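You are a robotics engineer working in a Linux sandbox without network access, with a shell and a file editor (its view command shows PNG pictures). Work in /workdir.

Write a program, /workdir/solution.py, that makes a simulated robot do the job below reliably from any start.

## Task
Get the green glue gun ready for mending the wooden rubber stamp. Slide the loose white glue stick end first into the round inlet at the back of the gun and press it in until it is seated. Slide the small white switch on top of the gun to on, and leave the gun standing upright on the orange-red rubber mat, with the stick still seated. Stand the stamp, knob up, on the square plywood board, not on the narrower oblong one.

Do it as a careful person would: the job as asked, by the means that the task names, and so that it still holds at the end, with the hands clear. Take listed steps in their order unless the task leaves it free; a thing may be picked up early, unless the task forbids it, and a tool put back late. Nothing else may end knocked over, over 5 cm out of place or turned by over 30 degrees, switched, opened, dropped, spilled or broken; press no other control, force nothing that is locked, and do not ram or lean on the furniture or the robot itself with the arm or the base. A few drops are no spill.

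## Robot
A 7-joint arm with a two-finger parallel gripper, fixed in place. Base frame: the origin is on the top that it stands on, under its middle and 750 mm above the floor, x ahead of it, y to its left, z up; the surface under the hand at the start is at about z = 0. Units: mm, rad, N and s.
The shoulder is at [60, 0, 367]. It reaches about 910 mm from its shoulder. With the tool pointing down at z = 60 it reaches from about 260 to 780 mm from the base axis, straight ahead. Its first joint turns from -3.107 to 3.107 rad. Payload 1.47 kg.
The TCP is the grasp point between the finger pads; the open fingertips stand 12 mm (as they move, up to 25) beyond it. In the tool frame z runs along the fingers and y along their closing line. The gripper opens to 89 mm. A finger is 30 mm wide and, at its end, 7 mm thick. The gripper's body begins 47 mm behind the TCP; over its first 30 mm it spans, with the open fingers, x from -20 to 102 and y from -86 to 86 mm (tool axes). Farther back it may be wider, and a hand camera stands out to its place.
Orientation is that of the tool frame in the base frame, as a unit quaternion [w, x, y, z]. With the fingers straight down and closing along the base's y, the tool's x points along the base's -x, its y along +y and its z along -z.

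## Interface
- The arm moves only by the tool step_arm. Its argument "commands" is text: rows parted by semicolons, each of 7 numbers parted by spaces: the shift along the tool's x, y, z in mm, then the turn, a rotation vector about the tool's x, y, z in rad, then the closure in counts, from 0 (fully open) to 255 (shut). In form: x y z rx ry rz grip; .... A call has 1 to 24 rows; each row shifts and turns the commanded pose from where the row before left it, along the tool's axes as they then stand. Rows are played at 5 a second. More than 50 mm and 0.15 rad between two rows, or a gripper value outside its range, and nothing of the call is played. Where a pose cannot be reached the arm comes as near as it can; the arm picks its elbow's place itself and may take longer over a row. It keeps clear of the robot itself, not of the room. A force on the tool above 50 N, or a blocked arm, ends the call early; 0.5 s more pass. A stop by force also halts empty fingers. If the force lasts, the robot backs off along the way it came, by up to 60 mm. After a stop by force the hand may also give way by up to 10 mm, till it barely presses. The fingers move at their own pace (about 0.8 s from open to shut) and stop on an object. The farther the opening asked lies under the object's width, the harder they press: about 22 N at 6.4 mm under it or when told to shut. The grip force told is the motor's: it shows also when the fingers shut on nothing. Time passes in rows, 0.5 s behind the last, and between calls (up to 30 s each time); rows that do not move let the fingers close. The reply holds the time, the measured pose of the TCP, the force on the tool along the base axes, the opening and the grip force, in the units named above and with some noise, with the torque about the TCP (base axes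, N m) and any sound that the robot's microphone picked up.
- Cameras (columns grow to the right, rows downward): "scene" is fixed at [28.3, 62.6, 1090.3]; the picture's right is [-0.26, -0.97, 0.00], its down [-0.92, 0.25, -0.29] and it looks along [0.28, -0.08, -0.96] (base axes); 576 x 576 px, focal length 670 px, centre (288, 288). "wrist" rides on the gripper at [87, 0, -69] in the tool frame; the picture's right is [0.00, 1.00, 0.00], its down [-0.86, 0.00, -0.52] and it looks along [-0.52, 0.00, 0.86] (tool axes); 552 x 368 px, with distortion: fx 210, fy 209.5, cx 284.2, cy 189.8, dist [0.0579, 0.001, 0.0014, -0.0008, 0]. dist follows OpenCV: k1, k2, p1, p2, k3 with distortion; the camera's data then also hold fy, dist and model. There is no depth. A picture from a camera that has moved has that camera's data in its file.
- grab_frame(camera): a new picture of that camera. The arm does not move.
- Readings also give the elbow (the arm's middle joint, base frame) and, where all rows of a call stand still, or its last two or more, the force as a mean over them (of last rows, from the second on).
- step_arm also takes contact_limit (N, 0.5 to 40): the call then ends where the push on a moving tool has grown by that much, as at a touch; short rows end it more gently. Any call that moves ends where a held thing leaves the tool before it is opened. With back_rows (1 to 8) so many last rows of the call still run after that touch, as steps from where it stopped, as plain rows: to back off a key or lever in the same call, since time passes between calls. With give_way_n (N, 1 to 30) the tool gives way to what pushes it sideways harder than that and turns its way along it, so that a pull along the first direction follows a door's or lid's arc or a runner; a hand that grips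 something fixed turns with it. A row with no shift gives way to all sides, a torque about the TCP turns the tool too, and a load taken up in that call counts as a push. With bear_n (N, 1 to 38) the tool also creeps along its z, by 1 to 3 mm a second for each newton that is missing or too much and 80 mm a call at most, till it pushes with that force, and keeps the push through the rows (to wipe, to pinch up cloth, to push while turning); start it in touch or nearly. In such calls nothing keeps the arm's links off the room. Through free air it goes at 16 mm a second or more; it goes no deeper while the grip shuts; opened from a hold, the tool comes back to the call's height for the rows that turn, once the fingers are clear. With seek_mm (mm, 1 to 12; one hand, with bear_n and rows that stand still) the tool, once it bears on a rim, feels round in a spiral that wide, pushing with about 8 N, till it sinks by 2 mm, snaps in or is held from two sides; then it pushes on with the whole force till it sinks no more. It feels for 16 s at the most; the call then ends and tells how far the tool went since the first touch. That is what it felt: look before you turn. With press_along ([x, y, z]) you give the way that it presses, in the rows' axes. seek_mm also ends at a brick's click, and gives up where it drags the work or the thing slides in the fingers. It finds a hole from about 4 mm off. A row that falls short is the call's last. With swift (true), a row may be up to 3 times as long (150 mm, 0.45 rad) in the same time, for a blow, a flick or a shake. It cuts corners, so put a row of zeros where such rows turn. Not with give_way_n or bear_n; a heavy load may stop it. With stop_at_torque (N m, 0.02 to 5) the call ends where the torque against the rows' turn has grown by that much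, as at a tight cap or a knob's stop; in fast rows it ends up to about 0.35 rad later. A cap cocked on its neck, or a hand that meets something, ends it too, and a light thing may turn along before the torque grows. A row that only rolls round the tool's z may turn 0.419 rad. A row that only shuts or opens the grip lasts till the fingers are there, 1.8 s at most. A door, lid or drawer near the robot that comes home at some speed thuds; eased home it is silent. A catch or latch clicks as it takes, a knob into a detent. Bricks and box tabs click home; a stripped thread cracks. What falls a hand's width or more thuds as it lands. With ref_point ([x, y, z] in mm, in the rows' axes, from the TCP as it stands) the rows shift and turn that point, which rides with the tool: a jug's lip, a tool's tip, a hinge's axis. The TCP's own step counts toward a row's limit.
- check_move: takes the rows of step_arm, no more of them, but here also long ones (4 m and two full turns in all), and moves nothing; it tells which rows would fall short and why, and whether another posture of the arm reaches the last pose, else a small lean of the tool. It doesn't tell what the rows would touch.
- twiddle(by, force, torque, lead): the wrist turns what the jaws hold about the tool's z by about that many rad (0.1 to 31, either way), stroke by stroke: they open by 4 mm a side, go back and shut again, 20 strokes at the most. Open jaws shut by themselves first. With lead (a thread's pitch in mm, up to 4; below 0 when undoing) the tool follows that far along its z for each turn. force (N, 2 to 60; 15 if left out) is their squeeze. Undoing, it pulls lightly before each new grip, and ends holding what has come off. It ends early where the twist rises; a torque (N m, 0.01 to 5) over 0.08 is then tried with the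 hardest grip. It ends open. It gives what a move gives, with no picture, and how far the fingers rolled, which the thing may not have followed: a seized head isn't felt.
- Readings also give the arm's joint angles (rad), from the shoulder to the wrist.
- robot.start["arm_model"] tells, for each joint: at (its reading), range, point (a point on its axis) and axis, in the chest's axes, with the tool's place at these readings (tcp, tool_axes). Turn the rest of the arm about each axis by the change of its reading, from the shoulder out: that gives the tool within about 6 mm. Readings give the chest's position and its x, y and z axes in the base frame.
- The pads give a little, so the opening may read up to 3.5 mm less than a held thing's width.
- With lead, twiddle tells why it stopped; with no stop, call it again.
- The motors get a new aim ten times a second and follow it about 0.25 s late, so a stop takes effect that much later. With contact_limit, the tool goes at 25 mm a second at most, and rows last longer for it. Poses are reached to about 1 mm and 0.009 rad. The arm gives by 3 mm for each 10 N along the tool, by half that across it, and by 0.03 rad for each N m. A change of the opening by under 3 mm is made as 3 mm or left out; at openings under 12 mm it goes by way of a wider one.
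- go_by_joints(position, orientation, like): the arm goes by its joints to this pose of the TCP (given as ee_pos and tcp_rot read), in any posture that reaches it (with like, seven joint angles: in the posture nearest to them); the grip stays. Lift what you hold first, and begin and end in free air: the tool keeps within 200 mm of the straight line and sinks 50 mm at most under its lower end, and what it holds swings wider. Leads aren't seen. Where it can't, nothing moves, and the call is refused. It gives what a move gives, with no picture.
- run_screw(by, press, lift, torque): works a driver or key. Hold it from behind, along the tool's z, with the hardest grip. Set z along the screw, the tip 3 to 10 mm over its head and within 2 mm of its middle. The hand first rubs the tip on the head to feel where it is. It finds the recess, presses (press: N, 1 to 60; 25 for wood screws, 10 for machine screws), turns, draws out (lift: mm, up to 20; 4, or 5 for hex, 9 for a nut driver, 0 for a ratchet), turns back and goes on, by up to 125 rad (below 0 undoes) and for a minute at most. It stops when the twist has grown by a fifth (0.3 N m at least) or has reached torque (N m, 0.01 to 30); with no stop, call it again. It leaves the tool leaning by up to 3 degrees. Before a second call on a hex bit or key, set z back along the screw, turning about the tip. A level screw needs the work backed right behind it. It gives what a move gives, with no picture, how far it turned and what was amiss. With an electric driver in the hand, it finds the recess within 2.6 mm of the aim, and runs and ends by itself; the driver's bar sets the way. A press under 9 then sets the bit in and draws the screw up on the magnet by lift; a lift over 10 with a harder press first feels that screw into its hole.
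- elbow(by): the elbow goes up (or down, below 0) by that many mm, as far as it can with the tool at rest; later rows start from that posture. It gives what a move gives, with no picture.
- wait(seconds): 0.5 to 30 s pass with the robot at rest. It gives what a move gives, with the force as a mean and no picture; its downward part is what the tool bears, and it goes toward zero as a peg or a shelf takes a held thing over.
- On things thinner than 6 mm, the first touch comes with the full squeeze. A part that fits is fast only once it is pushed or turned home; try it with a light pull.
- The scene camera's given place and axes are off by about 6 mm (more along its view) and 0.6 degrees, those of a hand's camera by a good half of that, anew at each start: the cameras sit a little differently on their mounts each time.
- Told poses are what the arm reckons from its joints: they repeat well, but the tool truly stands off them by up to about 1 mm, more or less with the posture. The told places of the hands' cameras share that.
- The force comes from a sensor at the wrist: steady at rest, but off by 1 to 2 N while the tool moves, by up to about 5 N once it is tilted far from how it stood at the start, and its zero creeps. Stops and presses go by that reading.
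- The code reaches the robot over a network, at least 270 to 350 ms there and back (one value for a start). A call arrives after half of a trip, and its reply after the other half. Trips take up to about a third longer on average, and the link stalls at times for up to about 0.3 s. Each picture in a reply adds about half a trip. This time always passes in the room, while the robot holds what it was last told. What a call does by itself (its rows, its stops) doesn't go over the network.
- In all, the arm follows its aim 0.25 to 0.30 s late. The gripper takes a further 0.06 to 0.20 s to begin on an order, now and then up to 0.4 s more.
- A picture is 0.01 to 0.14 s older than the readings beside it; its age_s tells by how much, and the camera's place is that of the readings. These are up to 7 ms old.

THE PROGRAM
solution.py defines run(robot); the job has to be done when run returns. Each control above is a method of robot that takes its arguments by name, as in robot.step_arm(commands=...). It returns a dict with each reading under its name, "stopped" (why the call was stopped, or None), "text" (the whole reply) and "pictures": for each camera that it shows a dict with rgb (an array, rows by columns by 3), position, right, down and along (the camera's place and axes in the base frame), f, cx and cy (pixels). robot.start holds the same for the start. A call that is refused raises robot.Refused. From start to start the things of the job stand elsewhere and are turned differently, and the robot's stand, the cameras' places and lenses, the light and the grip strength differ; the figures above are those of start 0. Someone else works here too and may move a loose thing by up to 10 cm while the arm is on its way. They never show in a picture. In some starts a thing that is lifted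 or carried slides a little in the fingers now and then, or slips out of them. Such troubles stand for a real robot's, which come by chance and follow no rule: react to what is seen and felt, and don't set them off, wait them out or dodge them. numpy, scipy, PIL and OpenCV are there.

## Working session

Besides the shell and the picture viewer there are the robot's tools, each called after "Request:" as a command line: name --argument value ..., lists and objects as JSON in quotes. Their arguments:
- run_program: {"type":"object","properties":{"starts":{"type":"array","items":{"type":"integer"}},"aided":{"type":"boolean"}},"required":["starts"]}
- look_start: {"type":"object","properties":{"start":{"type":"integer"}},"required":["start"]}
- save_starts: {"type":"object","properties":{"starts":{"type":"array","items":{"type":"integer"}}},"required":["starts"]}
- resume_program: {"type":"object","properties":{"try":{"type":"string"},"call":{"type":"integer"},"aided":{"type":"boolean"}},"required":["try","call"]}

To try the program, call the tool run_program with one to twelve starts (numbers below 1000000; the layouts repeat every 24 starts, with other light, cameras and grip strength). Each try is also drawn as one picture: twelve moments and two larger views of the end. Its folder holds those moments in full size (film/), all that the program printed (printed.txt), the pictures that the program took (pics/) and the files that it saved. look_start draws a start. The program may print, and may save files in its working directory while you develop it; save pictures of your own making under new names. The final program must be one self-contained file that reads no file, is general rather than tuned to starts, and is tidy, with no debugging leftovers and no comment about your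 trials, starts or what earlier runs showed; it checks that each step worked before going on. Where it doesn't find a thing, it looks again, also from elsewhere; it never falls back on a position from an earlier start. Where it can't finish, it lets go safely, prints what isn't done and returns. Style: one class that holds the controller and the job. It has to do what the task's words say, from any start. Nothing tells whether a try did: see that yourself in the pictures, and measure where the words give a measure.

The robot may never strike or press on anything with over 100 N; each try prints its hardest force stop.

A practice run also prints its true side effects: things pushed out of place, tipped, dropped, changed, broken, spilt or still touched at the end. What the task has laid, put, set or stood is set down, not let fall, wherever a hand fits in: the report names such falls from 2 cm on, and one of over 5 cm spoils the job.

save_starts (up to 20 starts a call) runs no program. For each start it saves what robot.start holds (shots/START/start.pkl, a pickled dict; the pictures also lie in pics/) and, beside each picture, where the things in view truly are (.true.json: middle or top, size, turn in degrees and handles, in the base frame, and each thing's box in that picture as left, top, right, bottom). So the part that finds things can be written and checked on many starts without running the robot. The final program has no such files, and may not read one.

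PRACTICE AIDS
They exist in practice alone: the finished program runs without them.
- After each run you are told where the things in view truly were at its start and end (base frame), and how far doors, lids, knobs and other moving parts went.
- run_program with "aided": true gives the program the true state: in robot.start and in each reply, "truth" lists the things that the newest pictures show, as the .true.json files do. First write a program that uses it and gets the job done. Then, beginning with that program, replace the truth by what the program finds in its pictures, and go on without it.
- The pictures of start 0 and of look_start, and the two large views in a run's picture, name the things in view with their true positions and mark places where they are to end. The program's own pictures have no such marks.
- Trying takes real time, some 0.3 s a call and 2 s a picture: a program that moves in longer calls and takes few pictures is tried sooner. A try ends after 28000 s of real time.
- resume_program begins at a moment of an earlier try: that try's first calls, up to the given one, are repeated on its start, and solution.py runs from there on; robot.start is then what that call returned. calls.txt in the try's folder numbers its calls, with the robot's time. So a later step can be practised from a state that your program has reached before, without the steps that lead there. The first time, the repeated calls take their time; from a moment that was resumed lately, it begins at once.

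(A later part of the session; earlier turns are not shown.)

```bash
cd /workdir; cat src/d_job.py
```

```text
CRUISE = 230.          # height of the TCP at which the empty hand clears everything on the table
FINGERTIP = 25.        # how far the nearly shut fingers reach beyond the TCP
FINGER_EDGE = 15.      # half a finger's width
STICK_TIP = 65.        # how far the held stick reaches out from the TCP, towards the camera
KNOB_Z = 62.           # where the stamp's knob is widest
LEVELLING = 12.        # a push (N) that levels a thing which has tilted in the fingers
SEATED = STICK_LENGTH - BORE_DEPTH
LEAST_QUALITY = {'gun': .3, 'mat': .3, 'board': .55, 'stick': .5, 'stamp': .55}
INLET_TRIMS = ((0, .2), (0, 1.4), (0, -.9), (0, 2.7), (0, -2), (1, .2), (-1, .2), (0, 4.2))
LIFTS = {'gun': (13, 40, 90), 'stamp': (19, 42, 90, 135)}
STEPS = SEAT, SWITCH, PLACE, STAND_UP = (
    'seat the glue stick', 'switch the gun on', 'stand the gun on the mat', 'stand the stamp on the board')


def by_knob(knob, axes):
    """The grasp with the stamp's knob between the ends of the fingers."""
    return knob - (FINGERTIP - 8) * axes[:, 2], axes


class GlueGunJob:
    """Drives the arm and does the job. A step that goes wrong raises RuntimeError and is tried afresh."""

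    def __init__(self, robot):
        self.robot = robot
        self.note(robot.start)
        self.aim = self.pose                  # the pose last commanded, from which rows count
        self.grip = 0
        self.offset = np.zeros(3)             # the hand camera's shift on its mount
        self.tones = {'wrist': [], 'scene': []}
        self.places = {}                      # where each thing was last seen
        self.posture = 'stamp'                # the shape that fitted the stamp last
        self.decoys = []                      # look-alikes, as (name, place)
        self.clutter = np.zeros(CELLS, np.float32)
        self.held = None                      # the thing in the hand, with what was read at the grasp
        self.pressed = False                  # whether the stick has just been pushed home
        self.seated_length = 0                # how far it stood out after that
        self.viewpoints = cycle(((-30, 25), (-30, -25), (-55, 0)))   # places over the gun to look from
        self.done = dict.fromkeys(STEPS, False)
        self.tries = dict.fromkeys(STEPS, 0)

    # Moving

    def note(self, reply):
        w, x, y, z = reply['tcp_rot']
        self.pose = np.array(reply['ee_pos'], float), Rotation.from_quat([x, y, z, w]).as_matrix()
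        self.reply = reply
        return reply

    def rows(self, path, step, angle):
        """Rows that lead through a list of poses, each with the pose at which it ends."""
        rows, (point, axes) = [], self.aim
        for goal, goal_axes in path:
            rotation = turn_between(axes, goal_axes)
            count = int(np.ceil(max(1, np.linalg.norm(goal - point) / step, np.linalg.norm(rotation) / angle)))
            shift = (goal - point) / count
            for _ in range(count):
                text = ' '.join(f'{value:.4f}' for value in [*axes.T @ shift, *rotation / count])
                point, axes = point + shift, axes @ turn(rotation / count)
                rows.append((f'{text} {self.grip}', (point, axes)))
        return rows

    def reachable(self, path):
        rows = self.rows(path[::-(len(path) // 16 + 1)][::-1], 1000, 3.)
        return not self.robot.check_move(commands='; '.join(text for text, _ in rows)).get('would fall short')

    def follow(self, path, step=45., angle=.14, touch=None, **options):
        """Move through a list of poses. With touch (N), stop at a contact and tell whether there was one."""
        rows = self.rows(path, step, angle)
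        if touch:
            options['contact_limit'] = touch
        for first in range(0, len(rows), 24):
            texts, poses = zip(*rows[first:first + 24])
            self.note(self.robot.step_arm(commands='; '.join(texts), **options))
            point, axes = poses[-1]
            rotation = turn_between(axes, self.pose[1])
            if self.reply['stopped'] or np.linalg.norm(self.pose[0] - point) > 5 or np.linalg.norm(rotation) > .05:
                self.aim = self.pose
                self.check_hold()
                if touch and self.reply['stopped']:
                    return True
                raise RuntimeError(f"the arm stopped short: {self.reply['stopped'] or 'out of reach'}")
            self.check_hold()
            if self.held:
                self.held.trail += poses
        self.aim = (point + self.pose[0]) / 2, axes @ turn(rotation / 2)
        return False

    def shift(self, vector, **options):
        return self.follow([(self.aim[0] + vector, self.aim[1])], **options)

    def settle(self, goal, tolerance=.5):
        """Work off what is left between the measured pose and a goal close by."""
        for gain in (1, .7, .6, .6, .6, .6):
            error, rotation = goal[0] - self.pose[0], turn_between(self.pose[1], goal[1])
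            if np.linalg.norm(error) < tolerance and np.linalg.norm(rotation) < tolerance / 70:
                break
            self.follow([(self.aim[0] + gain * error, self.aim[1] @ turn(gain * rotation))] * 2, step=15)

    def open_to(self, opening):
        self.grip = int(np.clip(255 * (1 - opening / 88.8), 0, 255))
        self.follow([self.aim])

    def way_to(self, goal, cruise=CRUISE):
        """Poses that lead up, round the robot and down to the goal, without winding up the wrist."""
        start, end = to_polar(self.aim, -self.reply['joint angles'][6]), to_polar(goal)
        if abs(end[3] - start[3]) > 5 and abs(end[3]) > 2.9:
            end = to_polar(goal, start[3])
        corners = [start, start.copy(), end.copy(), end]
        for corner in corners[1:3]:
            corner[2] = max(corner[2], cruise)
        path = []
        for first, second in zip(corners, corners[1:]):
            change = second - first
            count = np.ceil(max(np.hypot(change[0] * max(first[1], second[1]), np.hypot(*change[1:3])) / 44,
                                (abs(change[0] + change[3]) + np.hypot(*change[4:])) / .135, abs(change[3]) / .2))
            path += [from_polar(first + change * share) for share in np.linspace(0, 1, int(count) + 1)[1:]]
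        return path or [goal]

    def travel(self, goal, cruise=CRUISE):
        if not self.reachable(self.way_to(goal, cruise)):
            azimuth, radius, _, roll = to_polar(goal)[:4]
            self.unwind(from_polar([azimuth, np.clip(radius, 320, 480), 330, np.clip(roll, -2.7, 2.7), 0, 0]))
        self.follow(self.way_to(goal, cruise))

    def unwind(self, goal):
        """Rise, and go to a high pose by the joints, into a posture with the elbow up and room to move."""
        azimuth, radius, height, roll = to_polar(self.pose)[:4]
        rises = ((self.aim[0] + max(0, 290 - height) * UP, self.aim[1]),
                 from_polar([azimuth, np.clip(radius, 320, 600), 290, roll, 0, 0]))
        self.follow([next((pose for pose in rises if self.reachable([pose])), self.aim)], step=30)
        x, y, z, w = Rotation.from_matrix(goal[1]).as_quat()
        azimuth, _, _, roll = to_polar(goal)[:4]
        try:
            self.note(self.robot.go_by_joints(position=goal[0].tolist(), orientation=[w, x, y, z],
                                              like=[float(azimuth), -.2, 0, 2.3, 0, 1.1, float(-roll)]))
            self.aim = self.pose
        except self.robot.Refused:
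            self.follow(self.way_to(goal, 330))

    # Looking

    def look(self, camera='wrist'):
        picture = self.robot.grab_frame(camera=camera)['pictures'][camera]
        offset = self.pose[1] @ self.offset if camera == 'wrist' else 0
        return develop(picture, offset, self.tones[camera], self.places.get('board'))

    def look_at(self, place, roll, height):
        point = at(place, [0, 0, 0]) + 45 * heading(azimuth_of(place) + roll)
        self.travel(from_polar([azimuth_of(point), np.clip(apart(point, ARM_AXIS), 250, 680), height, roll, 0, 0]))
        return self.look()

    def overlook(self, azimuth, radius=350):
        return from_polar([azimuth, radius, 340, 0, 0, -.3])

    def survey(self):
        """Look over the table with both cameras, find the things that have no place and map the clutter."""
        self.open_to(88.8)
        side = 1 if self.pose[0][1] > 0 else -1
        stations = [(1.25, 320), (.7, 400), (.3, 290), (-.1, 430), (-.55, 300), (-1.1, 370)]
        near, poses, far = [], [], []
        for index, (azimuth, radius) in enumerate(stations[::side]):
            (self.travel if index else self.unwind)(self.overlook(azimuth, radius))
            near.append(self.look())
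            poses.append(self.pose)
            if index in (0, len(stations) - 1):
                far.append(self.look('scene'))
        change = np.median([camera_offset(view, pose)[1] for view, pose in zip(near, poses)], axis=0)
        self.offset = self.offset + change
        for view, pose in zip(near, poses):
            view.eye += pose[1] @ change
        for name in [name for name in LEAST_QUALITY if name not in self.places]:
            seen = [(quality * weight, place) for views, weight in ((near, 1), (far, .6)) for view in views
                    for quality, place in self.candidates(view, name) if quality > LEAST_QUALITY[name] - .15]
            if seen:
                self.places[name] = max(seen, key=lambda one: one[0] + sum(
                    quality ** 2 for quality, place in seen if apart(place, one[1]) < 35))[1]
        self.clutter = clutter_heights(near, self.places)
        return True

    def candidates(self, view, name):
        return [(quality, place) for quality, place in find(view, name)
                if not any(name == kind and apart(place, decoy) < 25 for kind, decoy in self.decoys)]

    def lies_on(self, support, points, margin):
        return support in self.places and margin_on(support, within(self.places[support], points)) > margin

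    def ground(self, point):
        """The height of the mat, the board or the table under a point."""
        return max((top_of(flat) for flat in FLATS if self.lies_on(flat, point[None], 0)), default=0)

    def on_its_support(self, view, name, quality, place):
        """Fit a thing again where it turns out to stand higher or lower than was assumed."""
        foot = at(place, [-30 * (name == 'gun') + 20 * (name in FALLS), 0, 0])
        height = 0 if name in FLATS else self.ground(foot)
        return (quality, place) if place[3] == height else refine(view, name, [*place[:3], height])

    def see(self, name, view, slack=0.):
        """Bring a thing's place up to date from a view; tells whether the view shows it."""
        known = self.places[name]
        model = self.posture if name == 'stamp' else name
        fits = [self.on_its_support(view, model, *refine(view, model, known))]
        if fits[0][0] < LEAST_QUALITY[name] + .25 or apart(fits[0][1], known) > 10:
            fits += [self.on_its_support(view, name, quality, place) for quality, place in self.candidates(view, name)
                     if apart(place, known) < 220]
        quality, place = max(fits, key=lambda entry: entry[0])
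        if quality < LEAST_QUALITY[name] - slack:
            return False
        place[2] = known[2] + wrap(place[2] - known[2], SYMMETRY[name])
        self.places[name] = place
        return True

    def has_moved(self, name, before, shift):
        return apart(self.places[name], before) > shift or abs(self.places[name][2] - before[2]) > .2

    def see_stamp(self):
        """Look at the stamp from three sides, for its place and its posture; tells whether the views agree on one."""
        last = self.places['stamp']
        views = [self.look_at(last, roll, 260) for roll in (.8, -.8, 0)]
        fits = []
        for view in views:
            hints = [(name, *hint) for name in ('stamp', *FALLS) for hint in find(view, name)]
            hints.append(('stamp top', *search(view, 'stamp top', self.places['board'][:2], top_of('board'), 60)))
            for name, quality, place in hints:
                if quality > .45 and apart(place, last) < 280:
                    place = self.on_its_support(view, name, quality, place)[1]
                    qualities, places = zip(*(refine(other, name, place) for other in views))
                    fits.append((np.median(qualities), name, np.median(places, axis=0)))
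        fits = [entry for entry in fits if entry[0] > LEAST_QUALITY['stamp']]
        if fits:
            _, self.posture, self.places['stamp'] = max(fits, key=lambda entry: entry[0])
        return bool(fits)

    def locate(self, name):
        """Look at a thing from close by. Where it is not seen, look from other sides, then all over again."""
        for _ in range(2):
            if name in self.places:
                if self.see_stamp() if name == 'stamp' else any(
                        self.see(name, self.look_at(self.places[name], roll, height), slack)
                        for roll, height, slack in ((0, CRUISE, 0), (.9, 290, .05), (-.9, 290, .1))):
                    return self.places[name]
                self.decoys.append((name, self.places.pop(name)))
            self.survey()
            self.decoys = [entry for entry in self.decoys if name in self.places or entry[0] != name]
        raise RuntimeError(f'the {name} is not to be found')

    def close_in(self, name, grasp, opening, stand_off):
        """Hover over a grasp till a picture shows the thing where the hand expects it."""
        self.open_to(opening)
        self.travel(self.above(name, grasp, stand_off))
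        before = self.places[name]
        if not self.see(name, self.look(), slack=.25) or self.has_moved(name, before, 12):
            raise RuntimeError(f'the {name} is no longer where it was')

    def above(self, name, grasp, height):
        point, axes = tool_at(self.places[name], grasp)
        return point - height * axes[:, 2], axes

    # Gripping and carrying

    def crowding(self, heights, pose, opening):
        return intrusion(heights, pose[0] + hand_points(opening) @ pose[1].T) + cramp(pose)

    def first_in_reach(self, options, what):
        """The cheapest of some (cost, path, choice) whose path the arm can follow."""
        for _, path, choice in sorted(options, key=lambda option: option[0])[:14]:
            if self.reachable(path()):
                return choice
        raise RuntimeError(f'{what} is out of reach')

    def pick(self, name, grasp, widths):
        """Come down on a thing and shut the fingers; they have to end within the given widths."""
        self.follow([self.above(name, grasp, 45)])
        self.settle(self.above(name, grasp, 45), 1.)
        goal = self.above(name, grasp, 0)
        if self.follow([(goal[0] + self.aim[0] - self.pose[0], goal[1])], step=5, touch=6):
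            self.shift(-40 * goal[1][:, 2])
            raise RuntimeError(f'the fingers met something on their way down to the {name}')
        self.settle(goal, .7)
< truncated lines 281-340 >
...touch=touch)
        self.let_go(26)
        self.shift(-70 * self.aim[1][:, 2], step=20)

    def let_go(self, room):
        width, self.held = self.held.width, None
        self.open_to(width + 8)
        self.open_to(width + room)

    # The glue stick

    def over_gun(self, x, z, y=0.):
        return tool_at(self.places['gun'], (np.array([x, y, z]), downward(0)))

    def fetch_stick(self):
        place = self.locate('stick')
        heights = height_map(self.clutter, self.places, 'stick')
        options = []
        for flip in (0, np.pi):
            for tip in (STICK_TIP, STICK_TIP - 8, STICK_TIP + 7):
                grasp = (STICK_LENGTH / 2 - tip) * heading(flip) + (FINGERTIP + 1.5) * UP, downward(flip)
                pose = tool_at(place, grasp)
                swing = abs(to_polar(pose)[3] - to_polar(self.over_gun(-100, 0))[3])
                cost = self.crowding(heights, pose, 24) + 2 * swing + abs(tip - STICK_TIP)
                options.append((cost, lambda pose=pose: self.way_to(pose), (grasp, tip)))
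        grasp, tip = self.first_in_reach(options, 'the stick')
        self.close_in('stick', grasp, 24, 85)
        self.pick('stick', grasp, (7, 13))
        return np.array([tip, 0, self.held.standing - STICK_RADIUS])

    def insert_stick(self):
        hold = self.fetch_stick()
        self.shift(25 * UP, step=8)
        view = self.look()
        fits = [stick_in_hand(view, self.pose, hold + [shift, 0, 0], (3, 1, 0)) for shift in (0, -12, 12)]
        hold = max(fits, key=lambda entry: entry[0])[1]
        if not 50 < hold[0] < 82:
            raise RuntimeError('the stick is not held where it should be')
        self.held.girth = stick_girth(view, self.pose, hold)
        for _ in range(3):
            before = self.places['gun']
            self.travel(self.over_gun(-60, 180), 180)
            if not self.see('gun', self.look()):
                raise RuntimeError('the gun is no longer where it was')
            if not self.has_moved('gun', before, 12):
                break
        trim = next((trim for trim in INLET_TRIMS if self.enter(hold, trim)), None)
        if trim is None:
            raise RuntimeError('the stick does not enter the inlet')
        self.follow([self.at_inlet(hold, FINGER_EDGE + 6 - hold[0], trim)], step=4, touch=6)
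        self.sight_gun(self.look())
        if within(self.places['gun'], self.pose[0] + self.pose[1] @ hold)[0] < INLET_X + 25:
            raise RuntimeError('the stick has not gone into the gun')
        self.let_go(14)
        del self.places['stick']
        self.shift(40 * UP, step=15)

    def at_inlet(self, hold, gap, trim):
        """The pose at which the held stick's tip is this far before the inlet, trimmed sideways and upwards."""
        tip = np.array([INLET_X - gap, trim[0], BORE_Z + trim[1]])
        return tool_at(self.places['gun'], (tip - downward(0) @ hold, downward(0)))

    def sight_gun(self, view):
        """Fit the gun's back from close by; gives how far the gun has gone ahead."""
        before = self.places['gun']
        self.places['gun'] = refine(view, 'gun', before, (2, 2, 0, 0))[1]
        return within(before, at(self.places['gun'], [0, 0, 0]))[0]

    def line_up(self, hold, steps):
        """Measure the stick's tip and the gun's back in one picture."""
        view = self.look()
        hold[:] = stick_in_hand(view, self.pose, hold, steps)[1]
        if abs(stick_girth(view, self.pose, hold) / self.held.girth - 1) > .12:
            raise RuntimeError('the stick has tilted in the fingers')
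        self.sight_gun(view)

    def enter(self, hold, trim):
        """Bring the stick's tip a little way into the inlet; a tip that misses pushes the gun along."""
        point, axes = self.at_inlet(hold, 12, trim)
        if self.pose[0][2] > point[2] + 20:
            self.follow([(np.array([*point[:2], self.aim[0][2]]), axes), (point + 35 * UP, axes)], step=25)
        if self.follow([(point, axes)], step=5, touch=5):
            raise RuntimeError('the stick met something behind the gun')
        self.line_up(hold, (2, 1, 0))
        self.settle(self.at_inlet(hold, 4, trim), 1.)
        self.line_up(hold, (0, 1, 0))
        self.settle(self.at_inlet(hold, 3, trim))
        self.shift(9 * heading(self.places['gun'][2]), step=1.5)
        return self.sight_gun(self.look()) < 3

    def press_stick(self, length):
        """Push the stick's end with the shut fingers till the gun itself gives."""
        behind = INLET_X - FINGER_EDGE
        height = BORE_Z - droop(length) - 9 + FINGERTIP
        self.open_to(0)
        start = behind - length - droop(length) - 12
        self.travel(self.over_gun(start, height + 35), 170)
        if self.follow([self.over_gun(start, height)], step=5, touch=5):
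            raise RuntimeError('the fingers met something behind the stick')
        self.settle(self.over_gun(start + 3, height), .8)
        height += droop(length) - droop(SEATED)
        self.follow([self.over_gun(behind - SEATED - 2, height)], step=3)
        self.follow([self.over_gun(behind - SEATED + 3, height)], step=1)
        self.follow([self.over_gun(behind - SEATED - 6, height)], step=3)
        self.pressed = True

    # The switch

    def wipe_switch(self, travel):
        """Slide the switch under a light pressure, which also keeps the gun from sliding along."""
        start, height = SWITCH_X + travel, SWITCH_Z + FINGERTIP
        self.open_to(0)
        self.travel(self.over_gun(start, height + 8), 170)
        self.settle(self.over_gun(start, height + 4), .8)
        if not self.shift(-10 * UP, step=1, touch=3):
            raise RuntimeError('the fingers have missed the switch')
        self.follow([self.aim] * 5, bear_n=5)
        self.shift((SWITCH_STROKE - travel + 4) * heading(self.places['gun'][2]), step=1, bear_n=5)
        self.shift(8 * UP, step=2)

    def push_switch(self, travel):
        """Push the switch from behind with the edge of the shut fingers."""
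        start, height = SWITCH_X + travel - FINGER_EDGE - 11.5, SWITCH_Z - 7 + FINGERTIP
        self.open_to(0)
        self.travel(self.over_gun(start, height + 15), 170)
        if self.follow([self.over_gun(start, height)], step=3, touch=4):
            raise RuntimeError('the fingers met something behind the switch')
        self.settle(self.over_gun(start, height), .6)
        ahead = heading(self.places['gun'][2])
        self.shift((SWITCH_STROKE - travel + 9) * ahead, step=1.5)
        self.shift(4 * UP - 4 * ahead, step=3)

    # The gun

    def inspect_gun(self):
        """Look at the gun from above; gives how far the stick stands out and how far the switch is slid."""
        for _ in range(3):
            if 'gun' not in self.places:
                self.locate('gun')
            x, y = next(self.viewpoints)
            self.travel(self.over_gun(x, CRUISE, y))
            self.open_to(88.8)
            before, view = self.places['gun'], self.look()
            if not self.see('gun', view):
                self.locate('gun')
            elif not self.has_moved('gun', before, 15):
                travel = switch_travel(view, self.places['gun'])
                if travel is not None:
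                    return stick_in_gun(view, self.places['gun']), travel
        raise RuntimeError('the gun cannot be made out')

    def move_gun(self):
        gun = self.places['gun']
        azimuth = azimuth_of(gun)
        views = []
        for side in (.25, -.35):
            self.travel(self.overlook(azimuth + side, np.clip(apart(gun, ARM_AXIS), 320, 480)))
            views.append(self.look())
        anchor, winding = trace_cord(views, gun)
        mat = self.locate('mat')
        spots = spots_on_mat(gun, mat, anchor, winding, height_map(self.clutter, self.places, 'gun'))
        options = []
        for flip in (0, np.pi):
            grasp = np.array([-43., 0, 87]), downward(flip)
            roll = to_polar(tool_at(gun, grasp))[3]
            for cost, way in self.plan_routes('gun', grasp, 'mat', spots)[:40:4]:
                end = roll + way[-1][2] - gun[2] - azimuth_of(way[-1]) + azimuth
                cost += 100 * max(0, abs(end) - 2.8, abs(roll) - 2.8)
                options.append((cost, lambda grasp=grasp, way=way: self.way_to(tool_at(gun, grasp)) + [
                    tool_at(place, grasp) for place in way], grasp))
        grasp = self.first_in_reach(options, 'the way to the mat')
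        self.close_in('gun', grasp, 62, 125)
        self.pick('gun', grasp, (26.5, 32.5))
        self.carry('gun', grasp, 'mat', spots)

    def prepare_gun(self):
        """Do whichever of the gun's steps is next; tells whether all of them hold."""
        length, travel = self.inspect_gun()
        if self.pressed and length is not None:
            self.seated_length, self.pressed = min(length, SEATED + 1), False
        self.done[SEAT] = length is not None and length < self.seated_length + 1.3
        self.done[SWITCH] = travel > SWITCH_STROKE - 1.5
        self.done[PLACE] = self.lies_on('mat', at(self.places['gun'], FEET['gun']), 3)
        undone = [step for step in (SEAT, SWITCH, PLACE) if not self.done[step]]
        if length is None:
            self.seated_length = 0
            self.insert_stick()
        elif undone:
            step = min(undone, key=lambda step: self.tries[step] // 5)
            if PLACE in undone and self.tries[PLACE] and length < SEATED + 10:
                step = PLACE    # a gun that was set down on the way may stand askew, which spoils the measures
            self.tries[step] += 1
            if step == SEAT:
                self.press_stick(length)
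            elif step == SWITCH:
                (self.wipe_switch if self.tries[step] % 2 else self.push_switch)(travel)
            else:
                self.move_gun()
        return not undone

    # The stamp

    def right_stamp(self):
        """Take the fallen stamp by its knob, turn it upright in the air and set it down close by."""
        place, fall = self.places['stamp'], FALLS[self.posture]
        knob = toppled(KNOB_Z * UP, *fall)
        heights = height_map(self.clutter, self.places, 'stamp')
        options = []
        for lean, x, y, swing in product((.55, .3), (60, 20, -20, -60), (0, -40, 40), np.arange(-3, 3.1, .5)):
            grasp = by_knob(knob, downward(0, (0, lean, 0)))
            way = [tool_at(compose(place, share * np.array([x, y, swing, 0])),
                           by_knob((1 - share) * knob * (1, 0, 0) + (KNOB_Z + 24) * UP,
                                   downward(0, (0, lean - share * np.pi / 2, 0)))) for share in np.linspace(0, 1, 9)]
            spot = compose(place, (x, y, swing + fall[0], 0))
            grounds = [self.ground(foot) for foot in at(spot, 1.3 * FEET['stamp'])]
            cost = max(self.crowding(heights, pose, 52) for pose in [tool_at(place, grasp), *way[::2]])
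            cost += intrusion(heights, at(spot, FEET['stamp'])) + 20 * np.ptp(grounds) + np.hypot(x, y) / 8
            options.append((cost + 4 * abs(swing) - 40 * lean,
                            lambda grasp=grasp, way=way: self.way_to(tool_at(place, grasp)) + way,
                            (grasp, way, np.array([*spot[:3], max(grounds)]))))
        grasp, way, spot = self.first_in_reach(options, 'the fallen stamp')
        self.open_to(50)
        self.travel(self.above('stamp', grasp, 85))
        self.pick('stamp', grasp, (21, 31))
        self.follow(way, step=10, angle=.07)
        self.held.standing = way[-1][0][2] - 24 - place[3]
        self.places['stamp'] = spot
        self.set_down(spot[3], LEVELLING)

    def stand_stamp(self):
        """Carry the stamp to the board unless it stands there; tells whether it does."""
        self.done[STAND_UP] = False
        board = self.locate('board')
        stamp = self.locate('stamp')
        if self.posture in FALLS:
            self.right_stamp()
            return False
        self.done[STAND_UP] = self.lies_on('board', at(stamp, FEET['stamp']), 1)
        if self.done[STAND_UP]:
            return True
        heights = height_map(self.clutter, self.places, 'stamp')
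        azimuth = azimuth_of(stamp)
        swing = azimuth_of(board) - azimuth
        spots = [(3 * abs(extra), (0, 0, stamp[2] + swing + extra - board[2], top_of('board')))
                 for extra in (0, .7, -.7, 1.4, -1.4)]
        goals = [(cost, compose(board, spot)) for cost, spot in spots]
        options = []
        for roll in (0, .6, -.6, 1.2, -1.2, 1.8, -1.8, 2.4, -2.4):
            for lean in (0, .2, .4, .55):
                grasp = by_knob(KNOB_Z * UP, turn((azimuth - stamp[2]) * UP) @ downward(roll, (0, lean, 0)))
                first = tool_at(stamp, grasp)
                cost, goal = min(((cost + self.crowding(heights, tool_at(goal, grasp), 52), goal)
                                  for cost, goal in goals), key=lambda entry: entry[0])
                cost += self.crowding(heights, first, 52) + 3 * abs(roll) + 20 * lean
                way = [tool_at(place, grasp) for place in route(stamp, goal, 0) + LIFTS['stamp'][0] * RISE]
                options.append((cost, lambda first=first, way=way: self.way_to(first) + way, grasp))
        grasp = self.first_in_reach(options, 'the stamp')
        self.close_in('stamp', grasp, 54, 85)
        self.pick('stamp', grasp, (21, 31))
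        self.carry('stamp', grasp, 'board', spots)
        return False

    # The whole job

    def recover(self):
        """Take whatever is in the hand back the way it came, set it down, and lift the hand clear."""
        if self.held:
            lowest = self.held.standing + (60 if self.held.name == 'stick' else 12)
            way_back = [pose for pose in self.held.trail[::-1] if pose[0][2] > lowest]
            self.places[self.held.name] = self.held.origin
            with suppress(RuntimeError, self.robot.Refused):
                self.follow([self.aim] + way_back, step=25)
        if self.held:
            with suppress(RuntimeError, self.robot.Refused):
                self.set_down(self.held.origin[3], LEVELLING)
        with suppress(RuntimeError, self.robot.Refused):
            self.unwind(self.overlook(to_polar(self.pose)[0]))

    def attempt(self, step, tries):
        """Repeat a step till it tells that all is well."""
        for _ in range(tries):
            try:
                if step():
                    return True
            except Exception as trouble:
                print(f'Setback: {trouble}.')
                self.recover()
        return False

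    def run(self):
        self.attempt(self.survey, 3)
        gun_ready = self.attempt(self.prepare_gun, 20)
        self.attempt(self.stand_stamp, 10)
        if gun_ready:
            self.attempt(self.prepare_gun, 5)
        self.recover()
        undone = [step for step in STEPS if not self.done[step]]
        print(f"Not done: {', '.join(undone)}." if undone else 'The job is done.')


def run(robot):
    GlueGunJob(robot).run()
```

```bash
cd /workdir; sed -n 275,345p src/d_job.py; cat tools/build.sh; cat tools/dev_tip.py
```

```text
        self.settle(self.above(name, grasp, 45), 1.)
        goal = self.above(name, grasp, 0)
        if self.follow([(goal[0] + self.aim[0] - self.pose[0], goal[1])], step=5, touch=6):
            self.shift(-40 * goal[1][:, 2])
            raise RuntimeError(f'the fingers met something on their way down to the {name}')
        self.settle(goal, .7)
        opening = self.reply['opening']
        self.open_to(0)
        width = self.reply['opening']
        if not widths[0] < width < widths[1]:
            self.open_to(opening)
            raise RuntimeError(f'the fingers have missed the {name}')
        self.held = SimpleNamespace(name=name, width=width, standing=self.pose[0][2] - self.places[name][3],
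                                    origin=self.places[name], trail=[])

    def check_hold(self):
        if self.held and self.reply['opening'] < self.held.width / 2:
            name, self.held = self.held.name, None
            self.places[name] = np.array([*self.pose[0][:2], self.places[name][2], 0])
            raise RuntimeError(f'the {name} has slipped out of the fingers')

    def plan_routes(self, name, grasp, support, spots):
        """Ways to carry a thing to one of some (cost, place in the support's frame), cheapest first."""
        heights = height_map(self.clutter, self.places, name)
        load = np.vstack([UNDERSIDES[name], grasp[0] + hand_points(30) @ grasp[1].T])
        routes = []
        for (cost, spot), lift, bulge in product(spots, LIFTS[name], range(-150, 151, 30)):
            start, goal = self.places[name], compose(self.places[support], spot)
            way = lifted(route(start, goal, bulge), [low for low in LIFTS[name] if low <= lift], heights, load)
            wrists = np.array([at(place, grasp[0] - 220 * grasp[1][:, 2]) for place in way[::2]])
            tight = np.clip(225 - apart(wrists.T, ARM_AXIS), 0, None).mean()
            depths = depths_along([start, *way, goal], heights, load)
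            cost += depths[-1] + depths.mean() + depths.max() / 2 + tight + abs(bulge) / 15
            routes.append((cost + lift / 3 + way[:, 3].mean() / 4, way))
        return sorted(routes, key=lambda option: option[0])

    def has_slid(self, silhouette):
        """Whether the held thing has moved in the fingers; the gun shows it by leaving its outline in the picture."""
        if abs(self.reply['opening'] - self.held.width) > 1.5:
            return True
        return silhouette is not None and self.look().colour['green'][silhouette].mean() < .86

    def carry(self, name, grasp, support, spots):
        """Carry the held thing low over the table in short, checked steps and set it down on its support."""
        silhouette = self.look().colour['green'] > .9 if name == 'gun' else None
        for _ in range(3):
            routes = self.plan_routes(name, grasp, support, spots)
            way = self.first_in_reach([(cost, lambda way=way: [tool_at(place, grasp) for place in way], way)
                                       for cost, way in routes[:4] + routes[4:120:8]], f'the way to the {support}')
            for place in in_steps(way):
                self.follow([tool_at(place, grasp)], step=10, angle=.09)
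                self.places[name] = np.array([*place[:3], 0])
                if self.has_slid(silhouette):
                    self.set_down(0)
                    raise RuntimeError(f'the {name} has slid in the fingers')
            before = self.places[support]
            if not (self.see(support, self.look(), slack=.1) and self.has_moved(support, before, 10)):
                break
        self.places[name][3] = top_of(support)
        self.set_down(top_of(support))

    def set_down(self, height, touch=4):
        """Lower the held thing till it stands on a support of this height, let go and draw back."""
        rest = height + self.held.standing
        if not self.shift((rest + 6 - self.pose[0][2]) * UP, step=4, touch=touch):
            self.shift((rest - 1.5 - self.pose[0][2]) * UP, step=1.5, touch=touch)
        self.let_go(26)
        self.shift(-70 * self.aim[1][:, 2], step=20)

    def let_go(self, room):
        width, self.held = self.held.width, None
#!/bin/bash
cd /workdir; cat src/a_geometry.py src/b_vision.py src/c_plan.py src/d_job.py > solution.py
[ "$1" = dev ] && cat src/z_dev.py >> solution.py
python -m py_compile solution.py && wc -l solution.py
class Tip(Dev):
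    n=0
    def has_slid(s,o):
        if s.held.name=='stamp' and s.n==0:
            rng=np.random.default_rng(int(abs(s.robot.start['ee_pos'][0])*10)+SEED)
            share=rng.choice([1,.85,.5,.7,.3]); g=s.held.origin; b=s.places['board']
            if apart(s.pose[0],b)<(1-share)*apart(g,b)+12:
                s.n=1; knob=s.aim[0]+17*s.aim[1][:,2]
                for k in rng.permutation([1,3,1,3,0,2]):
                    R=turn(heading(s.places['stamp'][2]+k*np.pi/2+np.pi/2)*(.75 if k%2 else 1.15))
                    pose=(knob+R@(s.aim[0]-knob)-(5*UP if k%2 else 0),R@s.aim[1])
                    if s.reachable([pose]) and (pose[0]+hand_points(50)@pose[1].T)[:,2].min()>35: break
                s.say('TIP at',s.pose[0],share,k,loud=True)
                s.follow([pose],step=10,angle=.07)
                h=s.held; s.held=None; s.open_to(50); s.follow([s.aim]*4); s.shift(50*UP); s.open_to(0); s.held=h; s.check_hold()
        return super().has_slid(o)
SEED=2
def run(robot):
    global JOB
    job=JOB=Tip(robot)
    try: job.attempt(job.survey,3); job.attempt(job.stand_stamp,6); job.recover(); print(job.done[STAND_UP])
    finally:
        open('dev.txt','w').write('\n'.join(job.lines)+'\n'); pickle.dump(job.log,open('log.pkl','wb')); pickle.dump((job.clutter,job.path),open('clutter.pkl','wb'))
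```

```bash
cd /workdir; cat src/a_geometry.py src/c_plan.py
```

```text
"""Load and switch on a glue gun, stand it on its mat, and stand a stamp on the square board.

Lengths are in mm and angles in rad. A thing's place is (x, y, heading, height of its support);
a pose of the tool is a pair (point, axes) in the base frame.
"""
from contextlib import suppress
from itertools import cycle, product
from types import SimpleNamespace

import cv2
import numpy as np
from scipy.ndimage import maximum_filter1d
from scipy.optimize import minimize
from scipy.spatial.transform import Rotation

UP = np.array([0., 0., 1.])
RISE = np.array([0., 0., 0., 1.])   # upwards, for a place
ARM_AXIS = np.array([60., 0., 0.])


def wrap(angle, period=2 * np.pi):
    return (angle + period / 2) % period - period / 2


def heading(angle):
    return np.array([np.cos(angle), np.sin(angle), 0.])


def bearing(vector):
    return np.arctan2(vector[1], vector[0])


def azimuth_of(point):
    return bearing(point[:2] - ARM_AXIS[:2])


def turn(vector):
    return Rotation.from_rotvec(vector).as_matrix()


def turn_between(first, second):
    return Rotation.from_matrix(first.T @ second).as_rotvec()


def downward(angle, lean=(0, 0, 0)):
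    """Axes of a tool that points down, with its camera towards this heading."""
    return turn(lean) @ turn(angle * UP) @ np.diag([1., -1., -1.])


def at(place, points):
    """Points given in a thing's own frame, in the base frame."""
    cos, sin = np.cos(place[2]), np.sin(place[2])
    return np.asarray(points, float) @ [[cos, sin, 0], [-sin, cos, 0], [0, 0, 1]] + [place[0], place[1], place[3]]


def within(place, points):
    """Points given in the base frame, in a thing's own frame."""
    return (points - at(place, [0, 0, 0])) @ turn(place[2] * UP)


def compose(place, local):
    """A place given in a thing's own frame, in the base frame."""
    return np.array([*at(place, [*local[:2], 0])[:2], place[2] + local[2], place[3] + local[3]])


def apart(first, second):
    return np.hypot(first[0] - second[0], first[1] - second[1])


def box(xs, ys, zs):
    return np.array([[x, y, z] for x in xs for y in ys for z in zs], float)


def lathe(profile, upright=False, height=0.):
    """Points of a turned part from (position along its axis, radius) pairs."""
    angles = np.linspace(0, 2 * np.pi, 24, endpoint=False)
    points = np.array([[s, r * np.cos(a), r * np.sin(a)] for s, r in profile for a in angles])
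    return (points[:, ::-1] if upright else points) + height * UP


def slab(outline, half_width):
    return np.array([[x, y, z] for x, z in outline for y in (-half_width, half_width)], float)


def toppled(points, spin, tilt, height):
    """Points of the upright stamp, spun about its axis and tilted towards x, with its middle at this height."""
    return (points - 38 * UP) @ (turn([0, tilt, 0]) @ turn(spin * UP)).T + height * UP


# What takes up room: the robot's own stand and column, and the things as bodies.
STAND = [box((-138, 138), (-132, 215), (0, 102)), lathe([(0, 70), (450, 70)], upright=True) + ARM_AXIS]
BODIES = {
    'stick': SHAPES['stick'],
    'gun': [box((-80, 62), (-18, 18), (0, 121)), box((62, 89), (-7, 7), (0, 103)), box((30, 42), (-33, 33), (0, 50))],
    'stamp': [box((-32, 32), (-15, 15), (0, 20)), lathe([(0, 14), (76, 14)], upright=True)],
}
FEET = {
    'gun': np.vstack([box((-88, -60, -30), (-22, 0, 22), [0]), box([40], (-33, 33), [0])]),
    'stamp': box((-32, -11, 11, 32), (-15, 15), [0]),
}
UNDERSIDES = {
    'gun': np.vstack([FEET['gun'], box((-10, 10), [0], [30]), box((25, 45, 62), (-15, 15), [78]),
                      box((75, 89, -100, -120), [0], [88])]),
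    'stamp': FEET['stamp'],
}
CELL, CORNER, CELLS = 6., np.array([-330., -720.]), (190, 240)


def hand_points(opening):
    """The lowest points of the hand, in the tool's frame."""
    half = opening / 2
    return np.vstack([box((-15, 15), (-half - 8, half + 8), [25]), box((-15, 15), (-half - 22, half + 22), [-12]),
                      box((-18, 18), (-half - 41, half + 41), [-30]), box((-35, 0, 35), (-45, 0, 45), [-55]),
                      box((60, 82, 104), (-22, 0, 22), [-48]), lathe([(-130, 62), (-220, 62)], upright=True)[::3]])


def clutter_heights(views, places):
    """Heights of whatever else stands on the table: the room that no view shows to be empty."""
    levels = np.arange(18, 200, 20.)
    xs, ys = (CORNER[axis] + CELL * np.arange(CELLS[axis]) for axis in (0, 1))
    cells = np.stack(np.meshgrid(xs, ys, levels, indexing='ij'), axis=-1)
    empty, hits = np.zeros(cells.shape[:3], bool), np.zeros(cells.shape[:3], int)
    for view in views:
        flat, tall = ([part for name in names if name in places for part in model_of(name)(places[name])]
                      for names in (('mat', 'board', 'stick'), ('gun', 'stamp')))
        solid = np.max([view.colour[name] for name in ('pale', 'bright', 'green', 'red', 'crimson')], axis=0) > .6
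        solid &= ~outline(view, flat, 3)
        busy = cv2.dilate(np.uint8(solid | (view.colour['dark'] > .4)), np.ones((5, 5)))
        solid &= (view.colour['dark'] < .4) & ~outline(view, tall + STAND, 10)
        state = sample(view, busy + cv2.dilate(np.uint8(solid), np.ones((3, 3))), cells)
        empty |= state == 0
        hits += state == 2
    heights, footing = np.zeros(CELLS, np.float32), np.ones(CELLS, np.uint8)
    for index, level in enumerate(levels):
        layer = (hits[..., index] >= 2) & ~empty[..., index] & (footing > 0)
        heights[layer] = level + 10
        footing = cv2.dilate(np.uint8(layer), np.ones((7, 7)))
    return heights


def footprint(part):
    mask = np.zeros(CELLS, np.uint8)
    corners = np.int32(np.rint((part[:, :2] - CORNER) / CELL))
    return cv2.fillConvexPoly(mask, cv2.convexHull(corners[:, ::-1].copy()), 1) > 0


def height_map(clutter, places, without):
    """The heights to keep clear of, as they are and with growing margins round them."""
    heights = clutter.copy()
    for name in set(FLATS) & set(places):
        heights[footprint(at(places[name], 1.2 * SHAPES[name][0]))] = 0
    bodies = [at(places[name], part) for name in set(BODIES) & set(places) - {without} for part in BODIES[name]]
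    for part in bodies + STAND:
        heights = np.maximum(heights, footprint(part) * np.float32(part[:, 2].max()))
    return [cv2.dilate(heights, cv2.getStructuringElement(cv2.MORPH_ELLIPSE, (size, size))) for size in (1, 3, 5, 9)]


def intrusion(heights, points):
    """A measure of how deep in and how near to obstacles a set of points comes, for each set."""
    cells = np.clip(np.rint((points[..., :2] - CORNER) / CELL).astype(int), 0, np.subtract(CELLS, 1))
    index = cells[..., 0], cells[..., 1]
    return sum(weight * np.clip((layer[index] + 6 - points[..., 2]) * (layer[index] > 0), 0, 25).max(axis=-1)
               for layer, weight in zip(heights, (4, 2, 1, .25)))


def cramp(pose):
    """How far the wrist comes into the room round the robot's column, where the arm is short of reach."""
    return max(0, 225 - apart(pose[0] - 220 * pose[1][:, 2], ARM_AXIS))


def to_polar(pose, roll_near=0.):
    """A pose as azimuth, radius, height, the camera's roll away from outwards, and two angles of lean."""
    point, axes = pose
    azimuth = azimuth_of(point)
    axes = turn(-azimuth * UP) @ axes
    lean = np.cross(-UP, axes[:, 2])
    lean *= np.arccos(np.clip(-axes[2, 2], -1, 1)) / max(np.linalg.norm(lean), 1e-9)
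    roll = roll_near + wrap(bearing(turn(-lean) @ axes[:, 0]) - roll_near)
    return np.array([azimuth, apart(point, ARM_AXIS), point[2], roll, *lean[:2]])


def from_polar(values):
    azimuth, radius, height, roll = values[:4]
    return ARM_AXIS + radius * heading(azimuth) + height * UP, turn(azimuth * UP) @ downward(roll, [*values[4:], 0])


def tool_at(place, grasp):
    """The tool's pose for a grasp, which is a pose in the thing's own frame."""
    return at(place, grasp[0]), turn(place[2] * UP) @ grasp[1]


def route(start, goal, bulge):
    """Places along a level way round the robot from start to goal, bowed sideways."""
    share = np.linspace(0, 1, 21)[:, None]
    ends = np.array([[azimuth_of(place), apart(place, ARM_AXIS), place[2]] for place in (start, goal)])
    azimuth, radius, angle = (ends[0] + share * (ends[1] - ends[0])).T
    points = ARM_AXIS[:2] + radius[:, None] * np.column_stack([np.cos(azimuth), np.sin(azimuth)])
    points += bulge * np.sin(np.pi * share) * heading(bearing(goal[:2] - start[:2]) + np.pi / 2)[:2]
    return np.column_stack([points, angle, np.full(len(share), max(start[3], goal[3]))])


def depths_along(way, heights, load):
    return intrusion(heights, np.array([at(place, load) for place in way]))


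def lifted(way, lifts, heights, load):
    """A way raised by the least of some lifts that keeps a load as clear, place by place, as the last one does."""
    depths = np.array([depths_along(way + lift * RISE, heights, load) for lift in lifts])
    needed = np.take(lifts, np.argmax(depths < depths[-1] + 10, axis=0))
    return way + np.outer(maximum_filter1d(needed, 3), RISE)


def in_steps(way):
    """Places along a way, from its first to its last, about 26 mm or 0.22 rad apart."""
    covered = np.cumsum([0, *np.linalg.norm(np.diff(way, axis=0) / (26, 26, .22, 26), axis=1)])
    marks = np.linspace(0, covered[-1], int(covered[-1]) + 2)
    return np.column_stack([np.interp(marks, covered, column) for column in way.T])


def margin_on(support, points):
    """How far inside the edges of a support some points lie, given in its own frame."""
    return (SHAPES[support][0][:, :2].max(axis=0) - abs(points[:, :2])).min()


def spots_on_mat(gun, mat, anchor, winding, heights):
    """Where the gun may stand on the mat, as (cost, place in the mat's frame), sparing its cord and what is near."""
    away = gun[2] + winding
    away += wrap(bearing(at(mat, [0, 0, 0]) - anchor) - away)
    spots = []
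    for turns, skew, along, across in product(range(-2, 3), (0, -.25, .25), range(-20, 51, 10), (0, -16, 16)):
        angle = gun[2] + wrap(mat[2] - gun[2], np.pi) + turns * np.pi + skew - mat[2]
        spot = np.array([along * np.cos(angle), across, angle, top_of('mat')])
        goal, margin = compose(mat, spot), margin_on('mat', at(spot, FEET['gun']))
        twist = abs(goal[2] - away)
        if margin > 12:
            cord = apart(at(goal, [-90, 0, 0]), anchor) - apart(mat, anchor)
            cost = cord / 6 + 100 * max(0, twist - 1.4) + 3 * abs(goal[2] - gun[2]) - margin + abs(along) / 4 + 60
            spots.append((cost + 2 * intrusion(heights, at(goal, UNDERSIDES['gun'])), spot))
    return sorted(spots, key=lambda entry: entry[0])[:4]
```

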